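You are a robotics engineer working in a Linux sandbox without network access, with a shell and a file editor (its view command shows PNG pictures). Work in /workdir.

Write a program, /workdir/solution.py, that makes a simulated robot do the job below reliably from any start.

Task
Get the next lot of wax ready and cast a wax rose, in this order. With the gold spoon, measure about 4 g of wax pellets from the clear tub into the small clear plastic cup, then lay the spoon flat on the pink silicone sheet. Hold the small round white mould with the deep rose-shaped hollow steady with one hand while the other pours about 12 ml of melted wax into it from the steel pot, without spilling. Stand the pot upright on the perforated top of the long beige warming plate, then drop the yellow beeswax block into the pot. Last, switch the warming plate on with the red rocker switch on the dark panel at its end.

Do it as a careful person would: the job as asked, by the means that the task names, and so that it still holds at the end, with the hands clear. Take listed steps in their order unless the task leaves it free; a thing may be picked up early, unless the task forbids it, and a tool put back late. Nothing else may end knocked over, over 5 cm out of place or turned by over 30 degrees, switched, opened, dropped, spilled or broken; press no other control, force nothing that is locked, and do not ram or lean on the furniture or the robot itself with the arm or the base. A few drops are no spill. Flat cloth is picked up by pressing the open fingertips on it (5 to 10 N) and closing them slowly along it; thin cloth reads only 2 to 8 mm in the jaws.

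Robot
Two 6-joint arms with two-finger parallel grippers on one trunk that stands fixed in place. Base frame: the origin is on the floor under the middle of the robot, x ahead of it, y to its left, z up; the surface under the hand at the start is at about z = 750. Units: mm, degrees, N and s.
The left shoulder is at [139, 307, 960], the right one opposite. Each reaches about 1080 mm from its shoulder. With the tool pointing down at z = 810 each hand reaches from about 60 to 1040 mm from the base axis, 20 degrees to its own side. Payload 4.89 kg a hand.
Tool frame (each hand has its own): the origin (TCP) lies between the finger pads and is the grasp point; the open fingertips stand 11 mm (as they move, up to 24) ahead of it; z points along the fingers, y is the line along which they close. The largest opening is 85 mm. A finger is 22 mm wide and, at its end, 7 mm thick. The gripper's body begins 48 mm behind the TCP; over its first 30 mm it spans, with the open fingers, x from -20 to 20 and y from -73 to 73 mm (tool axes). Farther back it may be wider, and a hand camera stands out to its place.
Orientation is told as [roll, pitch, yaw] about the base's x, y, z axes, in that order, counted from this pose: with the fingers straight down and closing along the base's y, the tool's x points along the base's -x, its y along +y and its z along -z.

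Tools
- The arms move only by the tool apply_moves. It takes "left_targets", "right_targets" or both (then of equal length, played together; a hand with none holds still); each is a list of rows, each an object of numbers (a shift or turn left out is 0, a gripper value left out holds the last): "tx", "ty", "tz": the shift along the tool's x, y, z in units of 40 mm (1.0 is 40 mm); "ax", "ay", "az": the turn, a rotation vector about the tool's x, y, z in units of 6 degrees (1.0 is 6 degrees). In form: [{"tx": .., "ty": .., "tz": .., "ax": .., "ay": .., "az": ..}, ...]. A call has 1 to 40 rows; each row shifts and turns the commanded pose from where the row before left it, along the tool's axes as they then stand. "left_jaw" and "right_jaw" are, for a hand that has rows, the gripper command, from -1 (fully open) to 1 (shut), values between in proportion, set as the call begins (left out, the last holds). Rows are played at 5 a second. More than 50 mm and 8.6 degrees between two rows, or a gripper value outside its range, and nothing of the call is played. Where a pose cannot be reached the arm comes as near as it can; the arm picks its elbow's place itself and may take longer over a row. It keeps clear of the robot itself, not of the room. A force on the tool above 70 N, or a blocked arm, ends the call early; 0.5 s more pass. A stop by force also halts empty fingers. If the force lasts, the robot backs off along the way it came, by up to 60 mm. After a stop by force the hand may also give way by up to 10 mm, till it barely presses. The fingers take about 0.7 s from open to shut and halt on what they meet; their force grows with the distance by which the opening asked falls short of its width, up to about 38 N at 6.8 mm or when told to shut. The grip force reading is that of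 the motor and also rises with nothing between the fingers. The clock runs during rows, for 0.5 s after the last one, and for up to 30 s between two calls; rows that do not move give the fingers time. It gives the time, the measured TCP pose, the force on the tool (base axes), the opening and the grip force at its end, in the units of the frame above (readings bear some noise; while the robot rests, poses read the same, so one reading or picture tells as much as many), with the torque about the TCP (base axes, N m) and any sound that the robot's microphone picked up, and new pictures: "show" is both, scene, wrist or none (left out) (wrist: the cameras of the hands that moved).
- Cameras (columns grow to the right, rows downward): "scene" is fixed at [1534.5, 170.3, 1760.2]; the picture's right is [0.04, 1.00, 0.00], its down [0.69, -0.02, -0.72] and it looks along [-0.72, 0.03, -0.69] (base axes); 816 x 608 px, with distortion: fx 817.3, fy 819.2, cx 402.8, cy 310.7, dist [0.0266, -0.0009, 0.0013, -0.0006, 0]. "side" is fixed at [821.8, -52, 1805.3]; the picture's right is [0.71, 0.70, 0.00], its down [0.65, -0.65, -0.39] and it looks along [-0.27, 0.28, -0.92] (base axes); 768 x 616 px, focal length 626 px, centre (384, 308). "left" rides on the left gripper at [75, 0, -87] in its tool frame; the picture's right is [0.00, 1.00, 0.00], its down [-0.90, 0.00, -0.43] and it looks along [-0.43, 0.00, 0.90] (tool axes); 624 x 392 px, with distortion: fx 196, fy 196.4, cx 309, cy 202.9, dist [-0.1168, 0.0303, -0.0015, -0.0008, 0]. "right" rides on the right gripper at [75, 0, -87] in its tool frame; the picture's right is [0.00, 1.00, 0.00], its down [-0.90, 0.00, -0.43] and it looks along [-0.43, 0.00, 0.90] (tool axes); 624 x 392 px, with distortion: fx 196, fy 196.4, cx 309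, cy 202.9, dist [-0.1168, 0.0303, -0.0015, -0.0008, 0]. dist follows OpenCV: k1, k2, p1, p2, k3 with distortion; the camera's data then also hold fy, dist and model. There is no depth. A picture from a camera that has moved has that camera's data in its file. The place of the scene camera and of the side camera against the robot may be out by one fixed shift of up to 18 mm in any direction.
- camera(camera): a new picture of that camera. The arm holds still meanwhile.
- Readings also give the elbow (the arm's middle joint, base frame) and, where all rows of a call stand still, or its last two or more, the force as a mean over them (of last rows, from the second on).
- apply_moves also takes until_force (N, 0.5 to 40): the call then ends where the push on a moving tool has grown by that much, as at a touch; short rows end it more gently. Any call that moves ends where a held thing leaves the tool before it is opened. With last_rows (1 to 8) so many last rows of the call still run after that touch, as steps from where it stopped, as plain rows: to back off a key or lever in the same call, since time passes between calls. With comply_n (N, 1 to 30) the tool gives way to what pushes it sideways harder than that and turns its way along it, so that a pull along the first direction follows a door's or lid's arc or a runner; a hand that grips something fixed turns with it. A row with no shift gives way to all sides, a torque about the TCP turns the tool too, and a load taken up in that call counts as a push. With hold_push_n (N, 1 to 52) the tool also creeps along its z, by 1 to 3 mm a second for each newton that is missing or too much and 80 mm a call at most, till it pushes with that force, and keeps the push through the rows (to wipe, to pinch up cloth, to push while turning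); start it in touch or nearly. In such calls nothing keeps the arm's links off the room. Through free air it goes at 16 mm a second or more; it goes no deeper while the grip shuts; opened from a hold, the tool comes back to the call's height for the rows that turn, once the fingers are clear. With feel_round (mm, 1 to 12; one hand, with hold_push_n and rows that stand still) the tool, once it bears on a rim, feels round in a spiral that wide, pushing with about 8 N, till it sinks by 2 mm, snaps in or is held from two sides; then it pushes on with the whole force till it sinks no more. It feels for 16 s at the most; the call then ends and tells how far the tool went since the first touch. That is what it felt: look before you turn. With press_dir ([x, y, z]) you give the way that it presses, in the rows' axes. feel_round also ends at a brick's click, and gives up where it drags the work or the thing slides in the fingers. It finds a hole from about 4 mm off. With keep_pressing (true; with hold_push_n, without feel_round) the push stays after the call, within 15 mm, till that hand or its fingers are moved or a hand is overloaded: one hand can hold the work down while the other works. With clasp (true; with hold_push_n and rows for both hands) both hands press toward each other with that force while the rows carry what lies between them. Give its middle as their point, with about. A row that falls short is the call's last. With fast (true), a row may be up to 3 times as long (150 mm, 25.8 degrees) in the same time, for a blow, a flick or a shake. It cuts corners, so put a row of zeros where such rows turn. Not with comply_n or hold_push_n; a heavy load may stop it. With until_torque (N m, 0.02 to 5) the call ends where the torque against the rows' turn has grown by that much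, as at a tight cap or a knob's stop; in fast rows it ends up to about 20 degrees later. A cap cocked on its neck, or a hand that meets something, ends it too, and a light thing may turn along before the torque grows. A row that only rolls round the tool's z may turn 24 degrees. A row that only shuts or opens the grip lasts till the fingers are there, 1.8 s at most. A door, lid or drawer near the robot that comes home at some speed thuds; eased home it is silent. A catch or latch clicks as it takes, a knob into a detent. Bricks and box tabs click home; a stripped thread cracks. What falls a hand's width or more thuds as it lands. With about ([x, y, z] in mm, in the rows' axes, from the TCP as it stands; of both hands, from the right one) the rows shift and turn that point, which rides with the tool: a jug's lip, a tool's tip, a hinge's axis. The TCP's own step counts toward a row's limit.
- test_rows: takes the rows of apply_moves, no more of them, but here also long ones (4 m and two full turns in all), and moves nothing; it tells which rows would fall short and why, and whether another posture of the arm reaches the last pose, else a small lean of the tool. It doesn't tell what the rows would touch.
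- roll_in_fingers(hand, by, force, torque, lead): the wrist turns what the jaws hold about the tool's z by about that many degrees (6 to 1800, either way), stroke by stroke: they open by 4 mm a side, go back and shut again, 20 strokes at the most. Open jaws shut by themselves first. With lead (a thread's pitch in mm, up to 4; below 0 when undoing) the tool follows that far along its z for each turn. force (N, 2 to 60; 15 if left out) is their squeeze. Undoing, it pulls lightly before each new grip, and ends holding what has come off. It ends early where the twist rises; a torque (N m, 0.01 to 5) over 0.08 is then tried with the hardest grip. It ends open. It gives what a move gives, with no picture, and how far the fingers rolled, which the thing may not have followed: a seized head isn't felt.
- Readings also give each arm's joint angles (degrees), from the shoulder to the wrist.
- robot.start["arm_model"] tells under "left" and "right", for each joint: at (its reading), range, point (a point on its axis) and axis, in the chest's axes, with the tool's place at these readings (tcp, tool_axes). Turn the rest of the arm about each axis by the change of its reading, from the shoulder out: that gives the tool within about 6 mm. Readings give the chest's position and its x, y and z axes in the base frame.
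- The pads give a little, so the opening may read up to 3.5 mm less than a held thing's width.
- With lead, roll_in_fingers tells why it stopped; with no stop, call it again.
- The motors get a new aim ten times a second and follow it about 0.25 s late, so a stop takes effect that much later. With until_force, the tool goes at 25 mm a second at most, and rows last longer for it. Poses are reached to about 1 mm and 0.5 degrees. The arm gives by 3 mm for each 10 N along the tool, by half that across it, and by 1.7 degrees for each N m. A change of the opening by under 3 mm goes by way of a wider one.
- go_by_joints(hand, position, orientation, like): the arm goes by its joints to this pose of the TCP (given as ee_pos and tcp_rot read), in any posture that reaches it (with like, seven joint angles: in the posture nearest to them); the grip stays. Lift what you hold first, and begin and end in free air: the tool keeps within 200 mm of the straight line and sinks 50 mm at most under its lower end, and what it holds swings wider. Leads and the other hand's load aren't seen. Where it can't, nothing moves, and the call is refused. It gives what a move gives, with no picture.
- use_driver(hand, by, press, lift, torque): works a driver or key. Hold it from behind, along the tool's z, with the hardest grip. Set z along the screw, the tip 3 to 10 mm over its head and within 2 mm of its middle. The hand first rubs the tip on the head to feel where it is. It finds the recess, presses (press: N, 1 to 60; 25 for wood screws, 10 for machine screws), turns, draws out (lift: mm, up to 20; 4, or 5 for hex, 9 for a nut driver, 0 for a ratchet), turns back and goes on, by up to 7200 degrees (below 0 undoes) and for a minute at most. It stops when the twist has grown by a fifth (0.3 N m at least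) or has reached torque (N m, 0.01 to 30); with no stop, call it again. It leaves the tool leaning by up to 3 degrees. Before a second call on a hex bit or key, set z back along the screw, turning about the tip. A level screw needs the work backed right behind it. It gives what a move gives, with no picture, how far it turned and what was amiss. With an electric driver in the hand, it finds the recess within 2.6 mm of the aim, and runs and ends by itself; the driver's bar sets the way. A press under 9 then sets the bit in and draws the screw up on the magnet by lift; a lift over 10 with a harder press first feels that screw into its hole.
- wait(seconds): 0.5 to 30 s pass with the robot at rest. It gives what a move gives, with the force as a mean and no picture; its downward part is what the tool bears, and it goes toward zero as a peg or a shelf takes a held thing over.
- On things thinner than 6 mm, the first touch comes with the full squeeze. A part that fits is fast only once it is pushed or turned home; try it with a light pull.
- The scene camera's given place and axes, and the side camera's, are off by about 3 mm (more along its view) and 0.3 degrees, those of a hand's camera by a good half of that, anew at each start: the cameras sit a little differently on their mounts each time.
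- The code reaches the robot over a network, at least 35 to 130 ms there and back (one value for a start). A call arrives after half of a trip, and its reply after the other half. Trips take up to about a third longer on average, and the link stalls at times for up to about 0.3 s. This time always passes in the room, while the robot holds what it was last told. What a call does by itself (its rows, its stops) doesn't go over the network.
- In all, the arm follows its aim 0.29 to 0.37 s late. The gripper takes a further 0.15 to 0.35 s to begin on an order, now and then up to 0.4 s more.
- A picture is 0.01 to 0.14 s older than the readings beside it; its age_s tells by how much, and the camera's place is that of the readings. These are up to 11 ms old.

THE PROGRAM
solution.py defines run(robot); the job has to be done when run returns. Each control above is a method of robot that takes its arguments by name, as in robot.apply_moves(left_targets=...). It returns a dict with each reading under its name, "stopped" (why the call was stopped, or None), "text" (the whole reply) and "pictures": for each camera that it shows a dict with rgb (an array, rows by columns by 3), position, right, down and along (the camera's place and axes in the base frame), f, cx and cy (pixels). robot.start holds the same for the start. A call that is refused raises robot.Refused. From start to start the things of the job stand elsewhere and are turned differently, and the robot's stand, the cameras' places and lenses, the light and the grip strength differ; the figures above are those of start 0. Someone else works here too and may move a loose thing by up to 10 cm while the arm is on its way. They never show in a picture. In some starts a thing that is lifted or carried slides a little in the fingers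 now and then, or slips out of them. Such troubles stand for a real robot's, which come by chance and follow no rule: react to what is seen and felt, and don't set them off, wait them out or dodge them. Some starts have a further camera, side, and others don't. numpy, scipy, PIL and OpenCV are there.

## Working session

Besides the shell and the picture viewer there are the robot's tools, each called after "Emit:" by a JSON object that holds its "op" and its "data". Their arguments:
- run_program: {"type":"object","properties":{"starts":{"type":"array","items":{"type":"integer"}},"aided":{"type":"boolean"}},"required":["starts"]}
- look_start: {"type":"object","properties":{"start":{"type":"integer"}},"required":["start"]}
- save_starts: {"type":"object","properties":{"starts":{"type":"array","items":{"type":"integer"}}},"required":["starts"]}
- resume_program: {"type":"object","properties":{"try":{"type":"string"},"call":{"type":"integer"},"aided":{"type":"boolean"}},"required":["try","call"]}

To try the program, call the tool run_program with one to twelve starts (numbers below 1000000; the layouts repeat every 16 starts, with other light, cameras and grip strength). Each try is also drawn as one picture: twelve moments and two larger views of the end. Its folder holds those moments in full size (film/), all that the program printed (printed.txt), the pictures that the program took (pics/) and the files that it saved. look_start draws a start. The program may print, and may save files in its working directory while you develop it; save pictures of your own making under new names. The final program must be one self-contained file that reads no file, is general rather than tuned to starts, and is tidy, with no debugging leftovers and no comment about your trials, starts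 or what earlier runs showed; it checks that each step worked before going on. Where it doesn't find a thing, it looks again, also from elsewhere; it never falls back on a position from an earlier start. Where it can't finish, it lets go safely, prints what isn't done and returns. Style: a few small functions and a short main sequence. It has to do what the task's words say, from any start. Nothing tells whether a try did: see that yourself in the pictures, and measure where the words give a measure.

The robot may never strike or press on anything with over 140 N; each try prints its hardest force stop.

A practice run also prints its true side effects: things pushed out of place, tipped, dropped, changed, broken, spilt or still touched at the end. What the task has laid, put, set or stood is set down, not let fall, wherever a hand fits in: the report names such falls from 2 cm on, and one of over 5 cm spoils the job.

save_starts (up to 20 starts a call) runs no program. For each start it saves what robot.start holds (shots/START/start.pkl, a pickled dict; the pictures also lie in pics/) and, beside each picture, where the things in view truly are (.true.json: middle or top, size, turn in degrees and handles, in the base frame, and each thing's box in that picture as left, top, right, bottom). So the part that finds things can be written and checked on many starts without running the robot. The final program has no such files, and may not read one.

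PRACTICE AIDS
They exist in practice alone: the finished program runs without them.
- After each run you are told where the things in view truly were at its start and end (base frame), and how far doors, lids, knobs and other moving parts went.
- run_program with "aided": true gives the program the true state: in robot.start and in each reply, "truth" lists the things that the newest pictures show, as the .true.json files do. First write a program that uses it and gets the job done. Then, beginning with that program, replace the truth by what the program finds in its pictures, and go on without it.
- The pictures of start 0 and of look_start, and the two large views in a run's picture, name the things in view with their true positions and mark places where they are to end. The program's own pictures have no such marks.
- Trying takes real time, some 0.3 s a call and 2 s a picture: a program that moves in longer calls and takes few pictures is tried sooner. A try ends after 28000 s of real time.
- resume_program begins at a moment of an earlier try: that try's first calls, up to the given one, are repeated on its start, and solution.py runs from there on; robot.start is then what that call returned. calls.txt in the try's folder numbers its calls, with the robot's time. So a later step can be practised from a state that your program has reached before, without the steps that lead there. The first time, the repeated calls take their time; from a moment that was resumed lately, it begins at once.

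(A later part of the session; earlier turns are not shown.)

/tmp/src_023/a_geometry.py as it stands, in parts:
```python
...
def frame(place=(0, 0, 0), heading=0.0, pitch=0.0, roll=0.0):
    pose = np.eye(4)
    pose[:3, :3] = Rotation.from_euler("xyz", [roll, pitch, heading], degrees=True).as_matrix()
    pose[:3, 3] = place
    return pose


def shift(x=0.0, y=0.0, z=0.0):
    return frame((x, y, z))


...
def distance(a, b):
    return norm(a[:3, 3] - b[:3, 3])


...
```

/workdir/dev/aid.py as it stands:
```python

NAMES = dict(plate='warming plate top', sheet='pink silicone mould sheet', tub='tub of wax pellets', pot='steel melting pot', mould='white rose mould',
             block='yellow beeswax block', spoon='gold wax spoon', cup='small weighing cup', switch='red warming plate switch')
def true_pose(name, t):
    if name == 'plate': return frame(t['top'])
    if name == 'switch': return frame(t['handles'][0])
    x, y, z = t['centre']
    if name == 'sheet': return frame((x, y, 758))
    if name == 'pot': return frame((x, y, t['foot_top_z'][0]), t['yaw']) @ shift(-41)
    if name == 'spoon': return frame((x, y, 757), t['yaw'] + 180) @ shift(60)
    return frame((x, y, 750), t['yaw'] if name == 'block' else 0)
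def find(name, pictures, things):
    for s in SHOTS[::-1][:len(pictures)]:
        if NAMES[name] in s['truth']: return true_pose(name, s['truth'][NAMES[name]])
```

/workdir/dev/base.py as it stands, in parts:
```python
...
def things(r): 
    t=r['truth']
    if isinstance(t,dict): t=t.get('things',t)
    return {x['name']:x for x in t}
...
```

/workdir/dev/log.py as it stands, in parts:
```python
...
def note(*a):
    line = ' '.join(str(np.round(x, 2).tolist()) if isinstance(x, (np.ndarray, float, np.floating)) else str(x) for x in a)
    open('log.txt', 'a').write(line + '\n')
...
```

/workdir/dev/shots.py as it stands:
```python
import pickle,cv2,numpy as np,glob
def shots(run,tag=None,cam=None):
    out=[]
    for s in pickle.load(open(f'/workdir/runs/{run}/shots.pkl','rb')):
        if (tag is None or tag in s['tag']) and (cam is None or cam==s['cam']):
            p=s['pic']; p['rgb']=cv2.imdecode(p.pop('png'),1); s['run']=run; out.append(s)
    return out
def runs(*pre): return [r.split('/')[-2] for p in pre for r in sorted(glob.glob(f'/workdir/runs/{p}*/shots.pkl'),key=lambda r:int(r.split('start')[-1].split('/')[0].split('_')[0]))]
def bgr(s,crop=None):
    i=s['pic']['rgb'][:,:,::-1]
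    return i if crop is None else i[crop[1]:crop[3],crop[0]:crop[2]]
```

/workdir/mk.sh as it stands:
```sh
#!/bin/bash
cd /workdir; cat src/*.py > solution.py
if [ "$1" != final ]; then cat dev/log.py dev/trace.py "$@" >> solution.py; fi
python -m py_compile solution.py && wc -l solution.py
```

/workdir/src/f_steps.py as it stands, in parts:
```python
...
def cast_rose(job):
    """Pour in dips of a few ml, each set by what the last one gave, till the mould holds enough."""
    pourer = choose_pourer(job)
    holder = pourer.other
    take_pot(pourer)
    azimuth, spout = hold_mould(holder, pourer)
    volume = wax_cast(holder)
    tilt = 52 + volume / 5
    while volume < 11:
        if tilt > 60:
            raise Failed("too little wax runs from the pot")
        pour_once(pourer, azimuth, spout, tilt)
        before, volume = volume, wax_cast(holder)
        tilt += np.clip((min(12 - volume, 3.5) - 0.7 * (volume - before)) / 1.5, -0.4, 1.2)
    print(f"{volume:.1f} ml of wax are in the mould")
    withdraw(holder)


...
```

Emit:
{"op": "run_program", "data": {"starts": [205,212,213,214,215,216,217,218,219], "aided": true}}

```text
start 205: the program ran to its end; ended at 462 s after 176 calls; force stops 0; side effects: none; picture: runs/024_start205/film.png
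truly, at the start (base frame, mm): gold wax spoon middle [447.0, 321.0, 753.0], turned 54.0 degrees; tub of wax pellets middle [525.0, 483.0, 785.0], turned -178.0 degrees; small weighing cup middle [576.0, 141.0, 773.0], turned 76.0 degrees; pink silicone mould sheet middle [850.0, 475.0, 754.0], turned -89.0 degrees; steel melting pot middle [505.0, -79.0, 788.0], turned -19.0 degrees; white rose mould middle [514.0, -343.0, 768.0], turned -66.0 degrees; warming plate top top [777.0, 247.0, 859.0], turned -90.0 degrees; yellow beeswax block middle [459.0, 193.0, 758.0], turned 98.0 degrees; red warming plate switch middle [837.0, 412.0, 781.0], turned to -10.0 degrees (shut -10.0, open 10.0); warming plate minus key middle [727.0, 407.0, 781.0], slid to -0.0 (shut 0.0, open 2.0); warming plate plus key middle [752.0, 408.0, 781.0], slid to -0.0 (shut 0.0, open 2.0); white wax petal middle [741.0, 621.0, 771.0], turned -73.0 degrees; warming plate middle [788.0, 263.0, 804.0], turned -88.0 degrees; white petal veiner middle [741.0, 621.0, 760.0], turned -73.0 degrees; orange modelling tool middle [817.0, 588.0, 760.0], turned -132.0 degrees; hot plate knob middle [785.0, 688.0, 773.0], turned to 0.0 degrees (shut 0.0, open 240.0)
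truly, at the end (base frame, mm): gold wax spoon middle [850.0, 477.0, 761.0], turned 0.0 degrees; tub of wax pellets middle [526.0, 483.0, 785.0], turned -178.0 degrees; small weighing cup middle [576.0, 141.0, 773.0], turned 76.0 degrees; pink silicone mould sheet middle [850.0, 475.0, 754.0], turned -89.0 degrees; steel melting pot middle [772.0, 204.0, 897.0], turned -113.0 degrees; white rose mould middle [514.0, -344.0, 768.0], turned -66.0 degrees; warming plate top top [777.0, 247.0, 859.0], turned -90.0 degrees; yellow beeswax block middle [789.0, 241.0, 871.0], turned 97.0 degrees; red warming plate switch middle [837.0, 412.0, 781.0], turned to 10.0 degrees (shut -10.0, open 10.0); warming plate minus key middle [727.0, 407.0, 781.0], slid to -0.0 (shut 0.0, open 2.0); warming plate plus key middle [752.0, 408.0, 781.0], slid to -0.0 (shut 0.0, open 2.0); warming plate plug middle [773.0, -558.0, 807.0], turned -90.0 degrees; dial middle [800.0, -390.0, 798.0], turned to 0.0 degrees (shut 0.0, open 355.0); warming plate cord middle [699.0, -240.0, 757.0]; warming plate middle [788.0, 263.0, 804.0], turned -88.0 degrees
truly, parts that move: red warming plate switch turns from -10 (shut) to 10 (open) degrees: -10 at the start, -10 to 10 on the way, 10 at the end; warming plate minus key slides from 0 (shut) to 2 (open) mm: -0 at the start, -0 to -0 on the way, -0 at the end; warming plate plus key slides from 0 (shut) to 2 (open) mm: -0 at the start, -0 to -0 on the way, -0 at the end; hot plate knob turns from 0 (shut) to 240 (open) degrees: 0 at the start, 0 to 0 on the way, 0 at the end; fan button slides from 0 (shut) to 2 (open) mm: -0 at the start, -0 to -0 on the way, -0 at the end; dial turns from 0 (shut) to 355 (open) degrees: 0 at the start, 0 to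 0 on the way, 0 at the end; ring clamp screw turns from 0 (shut) to 360 (open) degrees: 0 at the start, 0 to 0 on the way, 0 at the end; microscope carriage slides from 0 (shut) to 85 (open) mm: 0.1 at the start, 0.1 to 0.1 on the way, 0.1 at the end
start 205
3.9 g of pellets are in the cup
14.2 ml of wax are in the mould

start 212: the program ran to its end; ended at 100 s after 37 calls; force stops 0; side effects: none; picture: runs/024_start212/film.png
truly, at the start (base frame, mm): gold wax spoon middle [386.0, 240.0, 752.0], turned -160.0 degrees; tub of wax pellets middle [502.0, 519.0, 785.0], turned -132.0 degrees; small weighing cup middle [633.0, 211.0, 773.0], turned 123.0 degrees; pink silicone mould sheet middle [850.0, 475.0, 754.0], turned -89.0 degrees; steel melting pot middle [561.0, -44.0, 788.0], turned -97.0 degrees; white rose mould middle [429.0, -312.0, 768.0], turned -104.0 degrees; warming plate top top [777.0, 247.0, 859.0], turned -90.0 degrees; yellow beeswax block middle [363.0, 147.0, 758.0], turned 56.0 degrees; fan button middle [804.0, 41.0, 779.0], slid to -0.0 (shut 0.0, open 2.0); warming plate cord middle [699.0, -240.0, 757.0]; blue hand fan middle [825.0, 47.0, 768.0], turned -74.0 degrees; white wax petal middle [741.0, 621.0, 771.0], turned -73.0 degrees; warming plate middle [788.0, 263.0, 804.0], turned -88.0 degrees; white petal veiner middle [741.0, 621.0, 760.0], turned -73.0 degrees; fan rotor middle [873.0, 61.0, 768.0], turned to 0.0 degrees (shut 0.0, open 360.0); orange modelling tool middle [817.0, 588.0, 760.0], turned -132.0 degrees
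truly, at the end (base frame, mm): gold wax spoon middle [434.0, 280.0, 753.0], turned -159.0 degrees; tub of wax pellets middle [502.0, 519.0, 785.0], turned -132.0 degrees; small weighing cup middle [633.0, 211.0, 773.0], turned 123.0 degrees; pink silicone mould sheet middle [850.0, 475.0, 754.0], turned -89.0 degrees; steel melting pot middle [561.0, -44.0, 788.0], turned -97.0 degrees; white rose mould middle [429.0, -312.0, 768.0], turned -104.0 degrees; warming plate top top [777.0, 247.0, 859.0], turned -90.0 degrees; yellow beeswax block middle [363.0, 147.0, 758.0], turned 56.0 degrees; warming plate plug middle [773.0, -558.0, 807.0], turned -90.0 degrees; dial middle [800.0, -390.0, 798.0], turned to 0.0 degrees (shut 0.0, open 355.0); warming plate cord middle [699.0, -240.0, 757.0]; warming plate middle [788.0, 263.0, 804.0], turned -88.0 degrees; kitchen timer middle [800.0, -390.0, 767.0], turned -90.0 degrees
truly, parts that move: fan button slides from 0 (shut) to 2 (open) mm: -0 at the start, -0 to -0 on the way, -0 at the end; fan rotor turns from 0 (shut) to 360 (open) degrees: 0 at the start, 0 to 0 on the way, 0 at the end; dial turns from 0 (shut) to 355 (open) degrees: 0 at the start, 0 to 0 on the way, 0 at the end; ring clamp screw turns from 0 (shut) to 360 (open) degrees: 0 at the start, 0 to 0 on the way, 0 at the end; microscope carriage slides from 0 (shut) to 85 (open) mm: 0.1 at the start, 0.1 to 0.1 on the way, 0.1 at the end; sprung tweezer leaf turns from 0 (shut) to 6 (open) degrees: -0 at the start, -0 to -0 on the way, -0 at the end
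start 212
retaken

start 213: the program ran to its end; ended at 104 s after 40 calls; force stops 0; side effects: none; picture: runs/024_start213/film.png
truly, at the start (base frame, mm): gold wax spoon middle [548.0, 517.0, 753.0], turned 42.0 degrees; tub of wax pellets middle [557.0, 308.0, 785.0], turned -74.0 degrees; small weighing cup middle [508.0, 184.0, 773.0], turned -155.0 degrees; pink silicone mould sheet middle [849.0, 475.0, 754.0], turned -89.0 degrees; steel melting pot middle [500.0, -90.0, 788.0], turned -90.0 degrees; white rose mould middle [364.0, -251.0, 768.0], turned -128.0 degrees; warming plate top top [776.0, 248.0, 859.0], turned -90.0 degrees; yellow beeswax block middle [366.0, 108.0, 758.0], turned -130.0 degrees; red warming plate switch middle [837.0, 412.0, 781.0], turned to -10.0 degrees (shut -10.0, open 10.0); white wax petal middle [741.0, 621.0, 771.0], turned -73.0 degrees; white petal veiner middle [741.0, 621.0, 760.0], turned -73.0 degrees; orange modelling tool middle [817.0, 589.0, 760.0], turned -132.0 degrees; hot plate knob middle [785.0, 688.0, 773.0], turned to 0.0 degrees (shut 0.0, open 240.0); warming plate middle [788.0, 263.0, 804.0], turned -88.0 degrees; grey spray head middle [990.0, 661.0, 857.0], turned 29.0 degrees; white wax offcut middle [863.0, 650.0, 753.0], turned -66.0 degrees
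truly, at the end (base frame, mm): gold wax spoon middle [540.0, 459.0, 753.0], turned 42.0 degrees; tub of wax pellets middle [557.0, 308.0, 785.0], turned -74.0 degrees; small weighing cup middle [508.0, 184.0, 773.0], turned -155.0 degrees; pink silicone mould sheet middle [849.0, 475.0, 754.0], turned -89.0 degrees; steel melting pot middle [500.0, -90.0, 788.0], turned -90.0 degrees; white rose mould middle [364.0, -251.0, 768.0], turned -128.0 degrees; warming plate top top [776.0, 248.0, 859.0], turned -90.0 degrees; yellow beeswax block middle [366.0, 108.0, 758.0], turned -130.0 degrees; red warming plate switch middle [837.0, 412.0, 781.0], turned to -10.0 degrees (shut -10.0, open 10.0); warming plate minus key middle [727.0, 407.0, 781.0], slid to -0.0 (shut 0.0, open 2.0); warming plate plus key middle [752.0, 408.0, 781.0], slid to -0.0 (shut 0.0, open 2.0); warming plate plug middle [774.0, -558.0, 807.0], turned -90.0 degrees; dial middle [800.0, -390.0, 798.0], turned to 0.0 degrees (shut 0.0, open 355.0); warming plate cord middle [699.0, -240.0, 757.0]; warming plate middle [788.0, 263.0, 804.0], turned -88.0 degrees; kitchen timer middle [800.0, -390.0, 767.0], turned -90.0 degrees
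truly, parts that move: red warming plate switch turns from -10 (shut) to 10 (open) degrees: -10 at the start, -10 to -10 on the way, -10 at the end; hot plate knob turns from 0 (shut) to 240 (open) degrees: 0 at the start, 0 to 0 on the way, 0 at the end; fan button slides from 0 (shut) to 2 (open) mm: -0 at the start, -0 to -0 on the way, -0 at the end; dial turns from 0 (shut) to 355 (open) degrees: 0 at the start, 0 to 0 on the way, 0 at the end; ring clamp screw turns from 0 (shut) to 360 (open) degrees: 0 at the start, 0 to 0 on the way, 0 at the end; microscope carriage slides from 0 (shut) to 85 (open) mm: 0.1 at the start, 0.1 to 0.1 on the way, 0.1 at the end; sprung tweezer leaf turns from 0 (shut) to 6 (open) degrees: -0 at the start, -0 to -0 on the way, -0 at the end; warming plate minus key slides from 0 (shut) to 2 (open) mm: -0 at the start, -0 to -0 on the way, -0 at the end
start 213
retaken

start 214: the program ran to its end; ended at 94 s after 37 calls; force stops 0; side effects: none; picture: runs/024_start214/film.png
truly, at the start (base frame, mm): gold wax spoon middle [349.0, 208.0, 753.0], turned 91.0 degrees; tub of wax pellets middle [533.0, 591.0, 785.0], turned -13.0 degrees; small weighing cup middle [623.0, 143.0, 773.0], turned -114.0 degrees; pink silicone mould sheet middle [850.0, 525.0, 754.0], turned -89.0 degrees; steel melting pot middle [505.0, -38.0, 788.0], turned -180.0 degrees; white rose mould middle [614.0, -264.0, 768.0], turned -58.0 degrees; warming plate top top [777.0, 297.0, 859.0], turned -90.0 degrees; yellow beeswax block middle [509.0, 221.0, 758.0], turned -104.0 degrees; red warming plate switch middle [837.0, 462.0, 781.0], turned to -10.0 degrees (shut -10.0, open 10.0); warming plate middle [788.0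, 313.0, 804.0], turned -88.0 degrees
truly, at the end (base frame, mm): gold wax spoon middle [398.0, 208.0, 753.0], turned 90.0 degrees; tub of wax pellets middle [533.0, 591.0, 785.0], turned -13.0 degrees; small weighing cup middle [623.0, 143.0, 773.0], turned -114.0 degrees; pink silicone mould sheet middle [850.0, 525.0, 754.0], turned -89.0 degrees; steel melting pot middle [505.0, -38.0, 788.0], turned -180.0 degrees; white rose mould middle [614.0, -264.0, 768.0], turned -58.0 degrees; warming plate top top [777.0, 297.0, 859.0], turned -90.0 degrees; yellow beeswax block middle [509.0, 221.0, 758.0], turned -104.0 degrees; red warming plate switch middle [837.0, 462.0, 781.0], turned to -10.0 degrees (shut -10.0, open 10.0); warming plate plug middle [773.0, -508.0, 807.0], turned -90.0 degrees; warming plate middle [788.0, 313.0, 804.0], turned -88.0 degrees; dial middle [800.0, -340.0, 798.0], turned to 0.0 degrees (shut 0.0, open 355.0)
truly, parts that move: red warming plate switch turns from -10 (shut) to 10 (open) degrees: -10 at the start, -10 to -10 on the way, -10 at the end; fan button slides from 0 (shut) to 2 (open) mm: -0 at the start, -0 to -0 on the way, -0 at the end; dial turns from 0 (shut) to 355 (open) degrees: 0 at the start, 0 to 0 on the way, 0 at the end; ring clamp screw turns from 0 (shut) to 360 (open) degrees: 0 at the start, 0 to 0 on the way, 0 at the end; microscope carriage slides from 0 (shut) to 85 (open) mm: 0.1 at the start, 0.1 to 0.1 on the way, 0.1 at the end; sprung tweezer leaf turns from 0 (shut) to 6 (open) degrees: -0 at the start, -0 to -0 on the way, -0 at the end; fan rotor turns from 0 (shut) to 360 (open) degrees: 0 at the start, 0 to 0 on the way, 0 at the end
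start 214
retaken

start 215: the program ran to its end; ended at 103 s after 37 calls; force stops 0; side effects: none; picture: runs/024_start215/film.png
truly, at the start (base frame, mm): gold wax spoon middle [498.0, 470.0, 753.0], turned 167.0 degrees; tub of wax pellets middle [587.0, 590.0, 785.0], turned -156.0 degrees; small weighing cup middle [616.0, 173.0, 773.0], turned 26.0 degrees; pink silicone mould sheet middle [850.0, 525.0, 754.0], turned -89.0 degrees; steel melting pot middle [459.0, 41.0, 788.0], turned 178.0 degrees; white rose mould middle [418.0, -266.0, 768.0], turned 138.0 degrees; warming plate top top [777.0, 297.0, 859.0], turned -90.0 degrees; yellow beeswax block middle [354.0, 169.0, 758.0], turned 75.0 degrees; red warming plate switch middle [837.0, 462.0, 781.0], turned to -10.0 degrees (shut -10.0, open 10.0); warming plate minus key middle [727.0, 457.0, 781.0], slid to -0.0 (shut 0.0, open 2.0); fan button middle [804.0, 91.0, 779.0], slid to -0.0 (shut 0.0, open 2.0); warming plate plus key middle [752.0, 458.0, 781.0], slid to -0.0 (shut 0.0, open 2.0); blue hand fan middle [825.0, 97.0, 768.0], turned -74.0 degrees; warming plate cord middle [699.0, -190.0, 757.0]; warming plate middle [788.0, 313.0, 804.0], turned -88.0 degrees; fan rotor middle [873.0, 111.0, 768.0], turned to 0.0 degrees (shut 0.0, open 360.0)
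truly, at the end (base frame, mm): gold wax spoon middle [499.0, 472.0, 753.0], turned 167.0 degrees; tub of wax pellets middle [587.0, 590.0, 785.0], turned -156.0 degrees; small weighing cup middle [616.0, 173.0, 773.0], turned 26.0 degrees; pink silicone mould sheet middle [850.0, 525.0, 754.0], turned -89.0 degrees; steel melting pot middle [459.0, 41.0, 788.0], turned 178.0 degrees; white rose mould middle [418.0, -266.0, 768.0], turned 138.0 degrees; warming plate top top [777.0, 297.0, 859.0], turned -90.0 degrees; yellow beeswax block middle [354.0, 169.0, 758.0], turned 75.0 degrees; red warming plate switch middle [837.0, 462.0, 781.0], turned to -10.0 degrees (shut -10.0, open 10.0); warming plate minus key middle [727.0, 457.0, 781.0], slid to -0.0 (shut 0.0, open 2.0); warming plate plug middle [773.0, -508.0, 807.0], turned -90.0 degrees; warming plate plus key middle [752.0, 458.0, 781.0], slid to -0.0 (shut 0.0, open 2.0); warming plate middle [788.0, 313.0, 804.0], turned -88.0 degrees; dial middle [800.0, -340.0, 798.0], turned to 0.0 degrees (shut 0.0, open 355.0)
truly, parts that move: red warming plate switch turns from -10 (shut) to 10 (open) degrees: -10 at the start, -10 to -10 on the way, -10 at the end; warming plate minus key slides from 0 (shut) to 2 (open) mm: -0 at the start, -0 to -0 on the way, -0 at the end; fan button slides from 0 (shut) to 2 (open) mm: -0 at the start, -0 to -0 on the way, -0 at the end; warming plate plus key slides from 0 (shut) to 2 (open) mm: -0 at the start, -0 to -0 on the way, -0 at the end; fan rotor turns from 0 (shut) to 360 (open) degrees: 0 at the start, 0 to 0 on the way, 0 at the end; dial turns from 0 (shut) to 355 (open) degrees: 0 at the start, 0 to 0 on the way, 0 at the end; ring clamp screw turns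 from 0 (shut) to 360 (open) degrees: 0 at the start, 0 to 0 on the way, 0 at the end; microscope carriage slides from 0 (shut) to 85 (open) mm: 0.1 at the start, 0.1 to 0.1 on the way, 0.1 at the end
start 215
retaken

start 216: the program ran to its end; ended at 101 s after 37 calls; force stops 0; side effects: none; picture: runs/024_start216/film.png
truly, at the start (base frame, mm): gold wax spoon middle [456.0, 447.0, 753.0], turned 164.0 degrees; tub of wax pellets middle [668.0, 461.0, 785.0], turned -10.0 degrees; small weighing cup middle [500.0, 334.0, 773.0], turned -112.0 degrees; pink silicone mould sheet middle [900.0, 475.0, 754.0], turned -89.0 degrees; steel melting pot middle [550.0, -90.0, 788.0], turned -90.0 degrees; white rose mould middle [582.0, -318.0, 768.0], turned 9.0 degrees; warming plate top top [827.0, 247.0, 859.0], turned -90.0 degrees; yellow beeswax block middle [602.0, 217.0, 758.0], turned -84.0 degrees; red warming plate switch middle [887.0, 412.0, 781.0], turned to -10.0 degrees (shut -10.0, open 10.0); white wax petal middle [791.0, 621.0, 771.0], turned -73.0 degrees; white petal veiner middle [791.0, 621.0, 760.0], turned -73.0 degrees; hot plate knob middle [835.0, 688.0, 773.0], turned to 0.0 degrees (shut 0.0, open 240.0); orange modelling tool middle [867.0, 588.0, 760.0], turned -132.0 degrees
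truly, at the end (base frame, mm): gold wax spoon middle [456.0, 448.0, 753.0], turned 163.0 degrees; tub of wax pellets middle [668.0, 461.0, 785.0], turned -10.0 degrees; small weighing cup middle [500.0, 334.0, 773.0], turned -112.0 degrees; pink silicone mould sheet middle [900.0, 475.0, 754.0], turned -89.0 degrees; steel melting pot middle [550.0, -90.0, 788.0], turned -90.0 degrees; white rose mould middle [582.0, -318.0, 768.0], turned 9.0 degrees; warming plate top top [827.0, 247.0, 859.0], turned -90.0 degrees; yellow beeswax block middle [602.0, 217.0, 758.0], turned -84.0 degrees; red warming plate switch middle [887.0, 412.0, 781.0], turned to -10.0 degrees (shut -10.0, open 10.0)
truly, parts that move: red warming plate switch turns from -10 (shut) to 10 (open) degrees: -10 at the start, -10 to -10 on the way, -10 at the end; hot plate knob turns from 0 (shut) to 240 (open) degrees: 0 at the start, 0 to 0 on the way, 0 at the end; dial turns from 0 (shut) to 355 (open) degrees: 0 at the start, 0 to 0 on the way, 0 at the end; ring clamp screw turns from 0 (shut) to 360 (open) degrees: 0 at the start, 0 to 0 on the way, 0 at the end; microscope carriage slides from 0 (shut) to 85 (open) mm: 0.1 at the start, 0.1 to 0.1 on the way, 0.1 at the end; sprung tweezer leaf turns from 0 (shut) to 6 (open) degrees: -0 at the start, -0 to -0 on the way, -0 at the end
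start 216
retaken

start 217: the program ran to its end; ended at 96 s after 38 calls; force stops 0; side effects: none; picture: runs/024_start217/film.png
truly, at the start (base frame, mm): gold wax spoon middle [657.0, 250.0, 753.0], turned -50.0 degrees; tub of wax pellets middle [634.0, 517.0, 785.0], turned -137.0 degrees; small weighing cup middle [652.0, 121.0, 773.0], turned -27.0 degrees; pink silicone mould sheet middle [899.0, 475.0, 754.0], turned -89.0 degrees; steel melting pot middle [601.0, -236.0, 788.0], turned 111.0 degrees; white rose mould middle [407.0, -284.0, 768.0], turned -176.0 degrees; warming plate top top [826.0, 248.0, 859.0], turned -90.0 degrees; yellow beeswax block middle [438.0, 245.0, 758.0], turned -100.0 degrees; red warming plate switch middle [887.0, 412.0, 781.0], turned to -10.0 degrees (shut -10.0, open 10.0); warming plate middle [838.0, 263.0, 804.0], turned -88.0 degrees; white wax petal middle [791.0, 621.0, 771.0], turned -73.0 degrees; white petal veiner middle [791.0, 621.0, 760.0], turned -73.0 degrees; orange modelling tool middle [867.0, 589.0, 760.0], turned -132.0 degrees
truly, at the end (base frame, mm): gold wax spoon middle [643.0, 253.0, 753.0], turned -51.0 degrees; tub of wax pellets middle [634.0, 517.0, 785.0], turned -137.0 degrees; small weighing cup middle [652.0, 121.0, 773.0], turned -27.0 degrees; pink silicone mould sheet middle [899.0, 475.0, 754.0], turned -89.0 degrees; steel melting pot middle [601.0, -236.0, 788.0], turned 111.0 degrees; white rose mould middle [407.0, -284.0, 768.0], turned -176.0 degrees; warming plate top top [826.0, 248.0, 859.0], turned -90.0 degrees; yellow beeswax block middle [438.0, 245.0, 758.0], turned -100.0 degrees; red warming plate switch middle [887.0, 412.0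, 781.0], turned to -10.0 degrees (shut -10.0, open 10.0)
truly, parts that move: red warming plate switch turns from -10 (shut) to 10 (open) degrees: -10 at the start, -10 to -10 on the way, -10 at the end; dial turns from 0 (shut) to 355 (open) degrees: 0 at the start, 0 to 0 on the way, 0 at the end; microscope carriage slides from 0 (shut) to 85 (open) mm: 0.1 at the start, 0.1 to 0.1 on the way, 0.1 at the end; sprung tweezer leaf turns from 0 (shut) to 6 (open) degrees: -0 at the start, -0 to -0 on the way, -0 at the end; fan rotor turns from 0 (shut) to 360 (open) degrees: 0 at the start, 0 to 0 on the way, 0 at the end; fan button slides from 0 (shut) to 2 (open) mm: -0 at the start, -0 to -0 on the way, -0 at the end
start 217
retaken

start 218: the program ran to its end; ended at 55 s after 24 calls; force stops 0; side effects: none; picture: runs/024_start218/film.png
truly, at the start (base frame, mm): gold wax spoon middle [490.0, 263.0, 753.0], turned 144.0 degrees; tub of wax pellets middle [467.0, 514.0, 785.0], turned 170.0 degrees; small weighing cup middle [598.0, 424.0, 773.0], turned 154.0 degrees; pink silicone mould sheet middle [800.0, 475.0, 754.0], turned -89.0 degrees; steel melting pot middle [519.0, 25.0, 788.0], turned 94.0 degrees; white rose mould middle [434.0, -336.0, 768.0], turned -44.0 degrees; warming plate top top [727.0, 247.0, 859.0], turned -90.0 degrees; yellow beeswax block middle [326.0, -108.0, 758.0], turned 62.0 degrees; red warming plate switch middle [787.0, 412.0, 781.0], turned to -10.0 degrees (shut -10.0, open 10.0); warming plate minus key middle [677.0, 407.0, 781.0], slid to -0.0 (shut 0.0, open 2.0); warming plate plus key middle [702.0, 408.0, 781.0], slid to -0.0 (shut 0.0, open 2.0); fan button middle [754.0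, 41.0, 779.0], slid to -0.0 (shut 0.0, open 2.0); blue hand fan middle [775.0, 47.0, 768.0], turned -74.0 degrees; white wax petal middle [691.0, 621.0, 771.0], turned -73.0 degrees; white petal veiner middle [691.0, 621.0, 760.0], turned -73.0 degrees; warming plate cord middle [649.0, -240.0, 757.0]
truly, at the end (base frame, mm): gold wax spoon middle [490.0, 263.0, 753.0], turned 144.0 degrees; tub of wax pellets middle [467.0, 514.0, 785.0], turned 170.0 degrees; small weighing cup middle [598.0, 424.0, 773.0], turned 154.0 degrees; pink silicone mould sheet middle [800.0, 475.0, 754.0], turned -89.0 degrees; steel melting pot middle [519.0, 25.0, 788.0], turned 94.0 degrees; white rose mould middle [434.0, -336.0, 768.0], turned -44.0 degrees; warming plate top top [727.0, 247.0, 859.0], turned -90.0 degrees; yellow beeswax block middle [326.0, -108.0, 758.0], turned 62.0 degrees; red warming plate switch middle [787.0, 412.0, 781.0], turned to -10.0 degrees (shut -10.0, open 10.0); warming plate minus key middle [677.0, 407.0, 781.0], slid to -0.0 (shut 0.0, open 2.0); warming plate plus key middle [702.0, 408.0, 781.0], slid to -0.0 (shut 0.0, open 2.0); warming plate plug middle [723.0, -558.0, 807.0], turned -90.0 degrees; dial middle [750.0, -390.0, 798.0], turned to 0.0 degrees (shut 0.0, open 355.0); warming plate cord middle [649.0, -240.0, 757.0]; warming plate middle [738.0, 263.0, 804.0], turned -88.0 degrees; kitchen timer middle [750.0, -390.0, 767.0], turned -90.0 degrees
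truly, parts that move: red warming plate switch turns from -10 (shut) to 10 (open) degrees: -10 at the start, -10 to -10 on the way, -10 at the end; warming plate minus key slides from 0 (shut) to 2 (open) mm: -0 at the start, -0 to -0 on the way, -0 at the end; warming plate plus key slides from 0 (shut) to 2 (open) mm: -0 at the start, -0 to -0 on the way, -0 at the end; fan button slides from 0 (shut) to 2 (open) mm: -0 at the start, -0 to -0 on the way, -0 at the end; dial turns from 0 (shut) to 355 (open) degrees: 0 at the start, 0 to 0 on the way, 0 at the end; ring clamp screw turns from 0 (shut) to 360 (open) degrees: 0 at the start, 0 to 0 on the way, 0 at the end; microscope carriage slides from 0 (shut) to 85 (open) mm: 0.1 at the start, 0.1 to 0.1 on the way, 0.1 at the end; sprung tweezer leaf turns from 0 (shut) to 6 (open) degrees: -0 at the start, -0 to -0 on the way, -0 at the end
start 218
spare_test: the left hand has no room to work
spare_test: the left hand has no room to work
spare_test: the left hand has no room to work
spare_test: the left hand has no room to work
spare_test: the left hand has no room to work
Not done: spare

start 219: the program ran to its end; ended at 93 s after 37 calls; force stops 0; side effects: none; picture: runs/024_start219/film.png
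truly, at the start (base frame, mm): gold wax spoon middle [498.0, 595.0, 753.0], turned 143.0 degrees; tub of wax pellets middle [580.0, 327.0, 785.0], turned 172.0 degrees; small weighing cup middle [577.0, 156.0, 773.0], turned 168.0 degrees; pink silicone mould sheet middle [850.0, 525.0, 754.0], turned -89.0 degrees; steel melting pot middle [449.0, -9.0, 788.0], turned 163.0 degrees; white rose mould middle [458.0, -205.0, 768.0], turned -73.0 degrees; warming plate top top [777.0, 297.0, 859.0], turned -90.0 degrees; yellow beeswax block middle [496.0, 215.0, 758.0], turned 56.0 degrees; red warming plate switch middle [837.0, 462.0, 781.0], turned to -10.0 degrees (shut -10.0, open 10.0); warming plate minus key middle [727.0, 457.0, 781.0], slid to -0.0 (shut 0.0, open 2.0); white wax petal middle [741.0, 671.0, 771.0], turned -73.0 degrees; warming plate plus key middle [752.0, 458.0, 781.0], slid to -0.0 (shut 0.0, open 2.0); white petal veiner middle [741.0, 671.0, 760.0], turned -73.0 degrees; hot plate knob middle [785.0, 738.0, 773.0], turned to 0.0 degrees (shut 0.0, open 240.0); orange modelling tool middle [817.0, 638.0, 760.0], turned -132.0 degrees
truly, at the end (base frame, mm): gold wax spoon middle [501.0, 575.0, 753.0], turned 143.0 degrees; tub of wax pellets middle [580.0, 327.0, 785.0], turned 172.0 degrees; small weighing cup middle [577.0, 156.0, 773.0], turned 168.0 degrees; pink silicone mould sheet middle [850.0, 525.0, 754.0], turned -89.0 degrees; steel melting pot middle [449.0, -9.0, 788.0], turned 163.0 degrees; white rose mould middle [458.0, -205.0, 768.0], turned -73.0 degrees; warming plate top top [777.0, 297.0, 859.0], turned -90.0 degrees; yellow beeswax block middle [496.0, 215.0, 758.0], turned 56.0 degrees; red warming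 plate switch middle [837.0, 462.0, 781.0], turned to -10.0 degrees (shut -10.0, open 10.0); warming plate minus key middle [727.0, 457.0, 781.0], slid to -0.0 (shut 0.0, open 2.0); warming plate plug middle [773.0, -508.0, 807.0], turned -90.0 degrees; warming plate plus key middle [752.0, 458.0, 781.0], slid to -0.0 (shut 0.0, open 2.0); warming plate middle [788.0, 313.0, 804.0], turned -88.0 degrees; dial middle [800.0, -340.0, 798.0], turned to 0.0 degrees (shut 0.0, open 355.0)
truly, parts that move: red warming plate switch turns from -10 (shut) to 10 (open) degrees: -10 at the start, -10 to -10 on the way, -10 at the end; warming plate minus key slides from 0 (shut) to 2 (open) mm: -0 at the start, -0 to -0 on the way, -0 at the end; warming plate plus key slides from 0 (shut) to 2 (open) mm: -0 at the start, -0 to -0 on the way, -0 at the end; hot plate knob turns from 0 (shut) to 240 (open) degrees: 0 at the start, 0 to 0 on the way, 0 at the end; dial turns from 0 (shut) to 355 (open) degrees: 0 at the start, 0 to 0 on the way, 0 at the end; fan button slides from 0 (shut) to 2 (open) mm: -0 at the start, -0 to -0 on the way, -0 at the end; ring clamp screw turns from 0 (shut) to 360 (open) degrees: 0 at the start, 0 to 0 on the way, 0 at the end; microscope carriage slides from 0 (shut) to 85 (open) mm: 0.1 at the start, 0.1 to 0.1 on the way, 0.1 at the end
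start 219
retaken
```

```bash
cd /workdir; grep "wax_cast\|pour_once \|pot_in_hand " runs/024_start205/log.txt | grep ">>"; for r in runs/020_start* runs/022_start*; do echo -n "$r: "; grep ">> wax_cast\|>> pour_once" $r/log.txt | awk '{ if ($2=="wax_cast") printf "%.1f ", $3; else printf "[%s s%s] ", $5, $4}'; echo; done; cat runs/023*/printed.txt | grep -o "^[0-9.]* ml"|xargs
```

```text
>> pot_in_hand 15.75 [0.19, -0.38, -0.5]
>> wax_cast 0.0 [514.72, -343.72]
>> pot_in_hand 1.25 [0.15, 0.08, -0.85]
>> pot_in_hand 1.53 [0.64, -0.6, -0.91]
>> pour_once 0 1 52.0
>> wax_cast 0.0 [514.7, -343.64]
>> pot_in_hand 1.38 [0.2, 0.32, -0.96]
>> pot_in_hand 1.49 [0.53, -0.4, -0.9]
>> pour_once 0 1 53.2
>> wax_cast 3.0 [514.72, -343.63]
>> pot_in_hand 1.33 [-0.08, 0.23, -1.12]
>> pot_in_hand 1.19 [0.63, -0.29, -1.12]
>> pour_once 0 1 54.13
>> wax_cast 5.88 [514.72, -343.63]
>> pot_in_hand 1.16 [0.16, 0.34, -0.98]
>> pot_in_hand 1.27 [0.44, -0.33, -1.12]
>> pour_once 0 1 55.12
>> wax_cast 8.45 [514.7, -343.62]
>> pot_in_hand 1.41 [0.19, 0.11, -1.16]
>> pot_in_hand 1.59 [0.7, -0.13, -1.43]
>> pour_once 0 1 56.26
>> wax_cast 14.2 [514.76, -343.6]
>> pot_in_hand 1.76 [0.23, 0.44, -1.18]
>> pot_in_hand 0.69 [0.21, 0.04, -1.2]
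runs/020_start53: 0.0 [49.5 s1] 0.0 [51.0 s1] 3.4 [52.29 s1] 4.8 [53.44 s1] 7.2 [54.14 s1] 13.2 
runs/020_start55: 0.0 [49.5 s1] 0.0 [51.0 s1] 3.0 [52.38 s1] 3.2 [53.83 s1] 11.7 
runs/020_start64: 0.0 [49.5 s1] 0.0 [51.0 s1] 0.0 [52.5 s1] 7.2 [53.01 s1] 11.0 
runs/020_start65: 0.0 [49.5 s-1] 0.0 [51.0 s-1] 0.0 [52.5 s-1] 8.8 [52.69 s-1] 11.0 
runs/020_start66: 0.0 [49.5 s-1] 0.0 [51.0 s-1] 3.4 [52.29 s-1] 12.3 
runs/020_start68: 0.0 [49.5 s1] 0.0 [51.0 s1] 0.0 [52.5 s1] 5.0 [53.47 s1] 8.8 [53.86 s1] 9.4 [54.26 s1] 12.3 
runs/020_start70: 0.0 [49.5 s1] 0.0 [51.0 s1] 0.0 [52.5 s1] 6.5 [53.15 s1] 7.0 [53.97 s1] 7.7 [54.67 s1] 13.9 
runs/020_start72: 0.0 [49.5 s1] 0.0 [51.0 s1] 0.0 [52.5 s1] 4.5 [53.56 s1] 13.6 
runs/020_start74: 0.0 [49.5 s1] 0.0 [51.0 s1] 0.0 [52.5 s1] 8.1 [52.82 s1] 8.4 [53.4 s1] 9.1 [53.86 s1] 10.7 [54.01 s1] 11.3 
runs/020_start76: 0.0 [49.5 s1] 0.0 [51.0 s1] 0.0 [52.5 s1] 5.2 [53.42 s1] 9.4 [53.69 s1] 13.6 
runs/020_start77: 0.0 [49.5 s1] 0.0 [51.0 s1] 0.0 [52.5 s1] 2.8 [53.93 s1] 6.1 [54.78 s1] 16.4 
runs/020_start79: 0.0 [49.5 s1] 0.0 [51.0 s1] 0.0 [52.5 s1] 6.8 [53.1 s1] 10.7 [53.2 s1] 10.7 [53.6 s1] 11.0 
runs/022_start53: 0.0 [52.0 s1] 0.0 [53.2 s1] 2.8 [54.24 s1] 6.1 [55.02 s1] 8.1 [56.22 s1] 12.6 
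runs/022_start81: 0.0 [52.0 s-1] 1.9 [53.2 s-1] 4.1 [54.4 s-1] 7.7 [55.08 s-1] 11.0 
runs/022_start83: 0.0 [52.0 s1] 0.0 [53.2 s1] 2.6 [54.34 s1] 6.1 [55.02 s1] 7.9 [56.22 s1] 12.9 
runs/022_start85: 0.0 [52.0 s-1] 0.0 [53.2 s-1] 4.3 [53.51 s-1] 6.5 [54.71 s-1] 9.7 [54.74 s-1] 12.3 
runs/022_start89: 0.0 [52.0 s1] 1.5 [53.2 s1] 3.0 [54.4 s1] 6.8 [54.98 s1] 8.8 [56.18 s1] 12.6 
runs/022_start90: 0.0 [52.0 s1] 1.7 [53.2 s1] 3.2 [54.4 s1] 6.5 [55.18 s1] 9.7 [55.21 s1] 11.7 
runs/022_start91: 0.0 [52.0 s1] 0.0 [53.2 s1] 3.2 [54.03 s1] 6.3 [54.92 s1] 8.8 [55.93 s1] 11.3 
runs/022_start94: 0.0 [52.0 s1] 0.0 [53.2 s1] 3.2 [54.03 s1] 5.7 [55.23 s1] 8.1 [56.41 s1] 11.0 
11.3 ml 12.6 ml 11.0 ml 12.9 ml 12.0 ml 11.3 ml 12.0 ml 12.3 ml 12.3 ml 13.6 ml 12.9 ml
```

```bash
cd /workdir; cat > /tmp/fitq.py <<'E'
import numpy as np,glob,re
from scipy.optimize import least_squares
S=[]
for r in sorted(glob.glob('runs/022_start*'))+['runs/024_start205']:
    V=[];T=[]
    for l in open(r+'/log.txt'):
        w=l.split()
        if w[:2]==['>>','wax_cast']: V.append(float(w[2]))
        if w[:2]==['>>','pour_once']: T.append(float(w[4]))
    S.append((T,V[1:]))
def res(p):
    a,k,n=p[:3]; out=[]
    for (T,V),t0 in zip(S,p[3:]):
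        v=0
        for t,m in zip(T,V):
            v+=k*max(t-t0-v/a,0)**n
            out.append((m-v) if m>0 else max(v-1.3,0))
    return np.array(out)
f=least_squares(res,[5,1,1.5]+[51]*len(S)); print(f.x.round(2),res(f.x).std()); 
i=0
for T,V in S: print(np.round(V,1),res(f.x)[i:i+len(T)].round(1)); i+=len(T)
a,k,n=f.x[:3]; t0s=f.x[3:]
def sim(pol,stop,N=4000):
    rng=np.random.default_rng(0); R=[];D=[]
    for _ in range(N):
        t0=rng.normal(t0s.mean(),t0s.std()*1.3); v=0; m=0; t=52; d=0
        while m<stop and t<60:
            v+=k*max(t+rng.normal(0,.3)-t0-v/a,0)**n; d+=1
            b,m=m,(v+rng.normal(0,.4) if v>1.4 else 0); t+=pol(m,m-b)
        R.append(v);D.append(d)
    R=np.array(R); return 'mean %.2f sd %.2f p1 %.1f p99 %.1f dips %.1f'%(R.mean(),R.std(),*np.percentile(R,[1,99]),np.mean(D))
print('now',sim(lambda m,q:np.clip((min(12-m,3.5)-.7*q)/1.5,-.4,1.2),11))
for c in(.5,.6,.7,.85):
  for lo in(-.4,-.8):
    for stop in(11,11.3):
      print(c,lo,stop,sim(lambda m,q:np.clip((min(c*(12-m),3.5)-.7*q)/1.5,lo,1.2),stop))
E
python /tmp/fitq.py
```

```text
[ 4.92  0.    5.97 40.06 39.36 40.08 39.34 39.95 39.86 39.98 40.33 39.84] 0.4034184628984098
[ 0.   2.8  6.1  8.1 12.6] [ 0.  -0.4  0.4 -0.5  0.3]
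[ 1.9  4.1  7.6 11. ] [ 0.2 -0.1  0.   0. ]
[ 0.   2.6  6.1  7.9 12.9] [ 0.  -0.5  0.3 -0.7  0.6]
[ 0.   4.3  6.5  9.7 12.3] [ 0.4  0.1 -0.  -0.   0.1]
[ 1.5  3.   6.8  8.8 12.6] [ 0.2 -0.3  0.6 -0.2 -0.1]
[ 1.7  3.2  6.5  9.7 11.6] [ 0.4 -0.2  0.2  0.2 -0.3]
[ 0.   3.2  6.3  8.8 11.3] [ 0.  -0.   0.7  0.3 -0.6]
[ 0.   3.2  5.6  8.1 11. ] [ 0.   0.4  0.7  0.2 -0.7]
[ 0.   3.   5.9  8.4 14.2] [ 0.1 -0.4 -0.2 -0.8  1. ]
now mean 12.25 sd 0.80 p1 10.6 p99 14.2 dips 5.0
0.5 -0.4 11 mean 11.85 sd 0.62 p1 10.4 p99 13.3 dips 5.5
0.5 -0.4 11.3 mean 12.11 sd 0.60 p1 10.7 p99 13.5 dips 5.7
0.5 -0.8 11 mean 11.77 sd 0.59 p1 10.4 p99 13.2 dips 5.6
0.5 -0.8 11.3 mean 12.02 sd 0.56 p1 10.8 p99 13.3 dips 5.8
0.6 -0.4 11 mean 11.95 sd 0.68 p1 10.6 p99 13.6 dips 5.3
0.6 -0.4 11.3 mean 12.22 sd 0.66 p1 10.8 p99 13.7 dips 5.5
0.6 -0.8 11 mean 11.87 sd 0.63 p1 10.6 p99 13.4 dips 5.3
0.6 -0.8 11.3 mean 12.14 sd 0.60 p1 10.8 p99 13.6 dips 5.5
0.7 -0.4 11 mean 12.03 sd 0.72 p1 10.6 p99 13.7 dips 5.2
0.7 -0.4 11.3 mean 12.31 sd 0.71 p1 10.9 p99 14.0 dips 5.3
0.7 -0.8 11 mean 11.96 sd 0.67 p1 10.6 p99 13.6 dips 5.2
0.7 -0.8 11.3 mean 12.22 sd 0.64 p1 10.9 p99 13.7 dips 5.4
0.85 -0.4 11 mean 12.14 sd 0.77 p1 10.6 p99 14.0 dips 5.1
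0.85 -0.4 11.3 mean 12.37 sd 0.75 p1 10.9 p99 14.1 dips 5.2
0.85 -0.8 11 mean 12.10 sd 0.74 p1 10.6 p99 13.9 dips 5.1
0.85 -0.8 11.3 mean 12.31 sd 0.70 p1 10.9 p99 14.0 dips 5.2
```

```bash
cd /workdir; python - <<'E'
p='src/f_steps.py'; s=open(p).read()
s=s.replace("while volume < 11:","while volume < 11.2:")
s=s.replace("tilt += np.clip((min(12 - volume, 3.5) - 0.7 * (volume - before)) / 1.5, -0.4, 1.2)","tilt += np.clip((min((12 - volume) / 2, 3.5) - 0.7 * (volume - before)) / 1.5, -0.8, 1.2)")
open(p,'w').write(s)
E
grep -H ">> find_close" runs/0{13,14,15,17,19,20,21,22,24}*/log.txt 2>/dev/null| awk '{for(i=1;i<=NF;i++) if($i=="moved" && $(i+1)>14) print}' | cut -c1-150 | head -40; grep -c "NONE" runs/02*/log.txt | grep -v ":0"
```

```text
runs/013_start32/log.txt:>> find_close pot [507.5, -163.84, 750.0] -148 moved 54.0 err [-0.27, -0.57]
runs/013_start34/log.txt:>> find_close spoon [412.06, 512.1, 757.0] -164 moved 219.0 err [2.73, 5.64]
runs/013_start40/log.txt:>> find_close block [600.93, 219.59, 750.0] -265 moved 15.0 err [-1.07, 2.59]
runs/013_start43/log.txt:>> find_close pot [394.46, -254.92, 750.0] -28 moved 27.0 err [-1.01, -2.53]
runs/015_start48/log.txt:>> find_close pot [788.94, 241.03, 859.0] -110 moved 15.0 err [-0.73, -2.43]
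runs/015_start68/log.txt:>> find_close cup [631.36, 208.34, 750.0] 0 moved 212.0 err [-1.64, -2.66]
runs/020_start53/log.txt:>> find_close pot [474.8, -48.87, 750.0] -221 moved 29.0 err [-0.87, 3.13]
runs/020_start66/log.txt:>> find_close spoon [410.5, 507.56, 757.0] -164 moved 219.0 err [1.18, 1.1]
runs/020_start72/log.txt:>> find_close pot [837.06, 237.92, 859.0] -126 moved 16.0 err [-0.61, -1.83]
runs/020_start76/log.txt:>> find_close cup [606.59, 276.09, 750.0] 0 moved 212.0 err [-0.41, 2.09]
runs/020_start66/log.txt:1
runs/020_start76/log.txt:1
runs/021_start57/log.txt:1
runs/021_start59/log.txt:1
runs/024_start213/log.txt:1
runs/024_start218/log.txt:1
```

```bash
cd /workdir; for r in 021_start57 021_start59 024_start213 024_start218; do echo == $r; grep -B2 -A4 "NONE" runs/$r/log.txt | cut -c1-200; done; cat dev/S.py
```

```text
== 021_start57
17 46.8 take_pot/pick_up l 5 [587.2, -208.0, 834.6] [0.0, 21.9, 110.9] F [-0.4, -0.5, -0.5] w 37.0 40.0 
18 47.7 take_pot/pot_in_hand/look l 1 [587.2, -208.0, 834.7] [0.0, 22.0, 110.9] F [-0.2, 0.3, -1.2] w 37.0 39.9 
>> pot_in_hand NONE
19 49.1 take_pot l 1 [587.2, -207.9, 834.6] [0.0, 22.0, 110.9] F [0.0, -0.3, -0.6] w 37.0 39.8 
20 51.1 take_pot/put_aside/travel l 4 [577.2, -233.8, 834.2] [-0.1, 22.2, 110.9] F [-0.4, 1.4, 0.4] w 37.0 39.6 
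21 52.9 take_pot/put_aside/set_down l 7 [578.4, -234.5, 814.5] [0.0, 21.8, 110.9] F [0.5, 0.2, -2.2] w 37.0 39.7 ["stopped in row 6 (left hand): the force on the tool changed by as much as was asked; 
22 55.0 take_pot/put_aside/set_down/let_go l 5 [578.5, -234.6, 815.0] [0.0, 21.9, 110.9] F [-0.4, 0.0, 0.5] w 53.2 0.0 
== 021_start59
11 26.0 survey/park/travel r 7 [481.8, -420.8, 1080.1] [0.0, 0.0, 0.0] F [0.6, 0.5, -0.2] w 85.1 0.0 
12 27.0 survey/locate/search/look l 1 [856.6, 339.6, 1079.9] [0.0, 0.0, 0.0] F [0.2, -0.1, 0.1] w 85.3 0.1 
>> find_close spoon NONE
13 29.9 survey/locate/search/travel l 9 [636.1, 340.1, 1012.0] [0.0, 0.0, 0.0] F [0.7, -0.1, -0.4] w 85.3 0.0 
14 30.9 survey/locate/search/look l 1 [636.0, 340.1, 1012.2] [0.0, 0.0, 0.0] F [-0.2, 0.8, -0.1] w 85.3 0.1 
>> find_close spoon [544.58, 560.24, 757.0] -35 err [-1.33, 1.35]
15 38.6 take_pot/pick_up/park/travel l 8 [476.8, 420.5, 1080.1] [0.0, 0.0, 0.0] F [-0.4, 0.1, 0.1] w 85.3 0.0 
== 024_start213
11 27.4 attempt/works/survey/park/travel r 7 [481.1, -418.8, 1082.6] [0.1, 0.0, 0.0] F [-0.3, -0.1, 0.5] w 85.5 0.1 
12 28.2 attempt/works/survey/locate/search/look l 1 [854.9, 340.9, 1080.2] [0.0, 0.0, 0.0] F [-0.2, -0.3, -0.2] w 85.4 0.1 
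>> find_close spoon NONE
13 31.3 attempt/works/survey/locate/search/travel l 9 [636.6, 342.6, 1011.8] [0.0, 0.0, 0.0] F [0.6, -0.2, -0.8] w 85.4 0.0 
14 32.2 attempt/works/survey/locate/search/look l 1 [636.3, 342.6, 1012.0] [0.0, 0.0, 0.0] F [-0.2, 0.2, -0.1] w 85.4 0.1 
>> find_close spoon [506.7, 477.54, 757.0] -139 err [3.29, 0.69]
15 47.9 attempt/works/spare_test/take_spoon/once/pick_up/approach/travel l 36 [530.6, 499.4, 874.2] [0.0, -0.1, -138.7] F [0.0, -0.5, 0.3] w 22.5 0.0 
== 024_start218
>> FAILED the left hand has no room to work
12 34.4 attempt/works/spare_test/take_spoon/once/pick_up/approach/locate/search/look l 1 [853.5, 340.1, 1080.8] [0.0, 0.0, 0.0] F [-0.1, -0.1, 0.2] w 85.1 0.2 
>> find_close spoon NONE
13 37.7 attempt/works/spare_test/take_spoon/once/pick_up/approach/locate/search/travel l 10 [612.2, 225.7, 1009.9] [0.0, 0.0, 0.0] F [0.2, -0.2, -0.7] w 85.1 0.0 
14 38.6 attempt/works/spare_test/take_spoon/once/pick_up/approach/locate/search/look l 1 [612.3, 225.6, 1009.8] [0.0, 0.0, 0.0] F [-0.4, 1.0, 0.0] w 85.1 0.0 
>> find_close spoon [536.27, 227.63, 757.0] -36 moved 1.0 err [-2.28, -0.1]
>> FAILED the left hand has no room to work
import sys,glob; sys.path.insert(0,'/workdir/dev')
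for f in sorted(glob.glob('/workdir/src/*.py')): exec(compile(open(f).read(),f,'exec'))
exec(open('/workdir/dev/aid.py').read().split('def find')[0])
from shots import *; from mont import mont
import cam
np.set_printoptions(suppress=True,precision=1,linewidth=170)
def toolof(s,h=None):
    h=h or s['cam']; r,p,y=s['reply'][h+'_tcp_rot']; return frame(s['reply'][h+'_ee_pos'],y,p,r)@DOWN
def tp(s,name):
    t=s['truth'].get(NAMES[name]); return None if t is None else true_pose(name,t)
def dots(im,p,X,col=(0,0,255),sc=1,off=(0,0)):
    for u,v in project(p,np.asarray(X,float).reshape(-1,3)):
        u=(u-off[0]+.5)*sc-.5; v=(v-off[1]+.5)*sc-.5
        if 0<=u<im.shape[1]-1 and 0<=v<im.shape[0]-1: im[int(round(v)),int(round(u))]=col
    return im
def segment(a,b,n=200): return np.linspace(a,b,n)
```

```bash
cd /workdir; cat > dev/exp7.py <<'E'

DONE=set()
def corrupt(things,name):
    if name in DONE or name=='switch': return
    DONE.add(name); rng=np.random.default_rng(START*10+len(DONE))
    for _ in range(100):
        a=rng.uniform(0,6.3); d=rng.uniform(60,100)*np.array([np.cos(a),np.sin(a),0]); P=shift(*d)@things[name]
        if name in('spoon','pot','block'): P=P@frame(heading=rng.uniform(-20,20))
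        if name=='sheet' and d[1]>0: break
        if name!='sheet' and 300<P[0,3]<things['plate'][0,3]-120 and all(distance(P,things[o])>100 for o in things if o!=name): break
    note('>> CORRUPT',name,d); things[name]=P
_approach,_hold=approach,hold_mould
def approach(hand,name,*a,**k):
    corrupt(hand.things,name); return _approach(hand,name,*a,**k)
def hold_mould(holder,pourer):
    corrupt(holder.things,'mould'); return _hold(holder,pourer)
E
./mk.sh dev/exp7.py
```

```text
1186 solution.py
```

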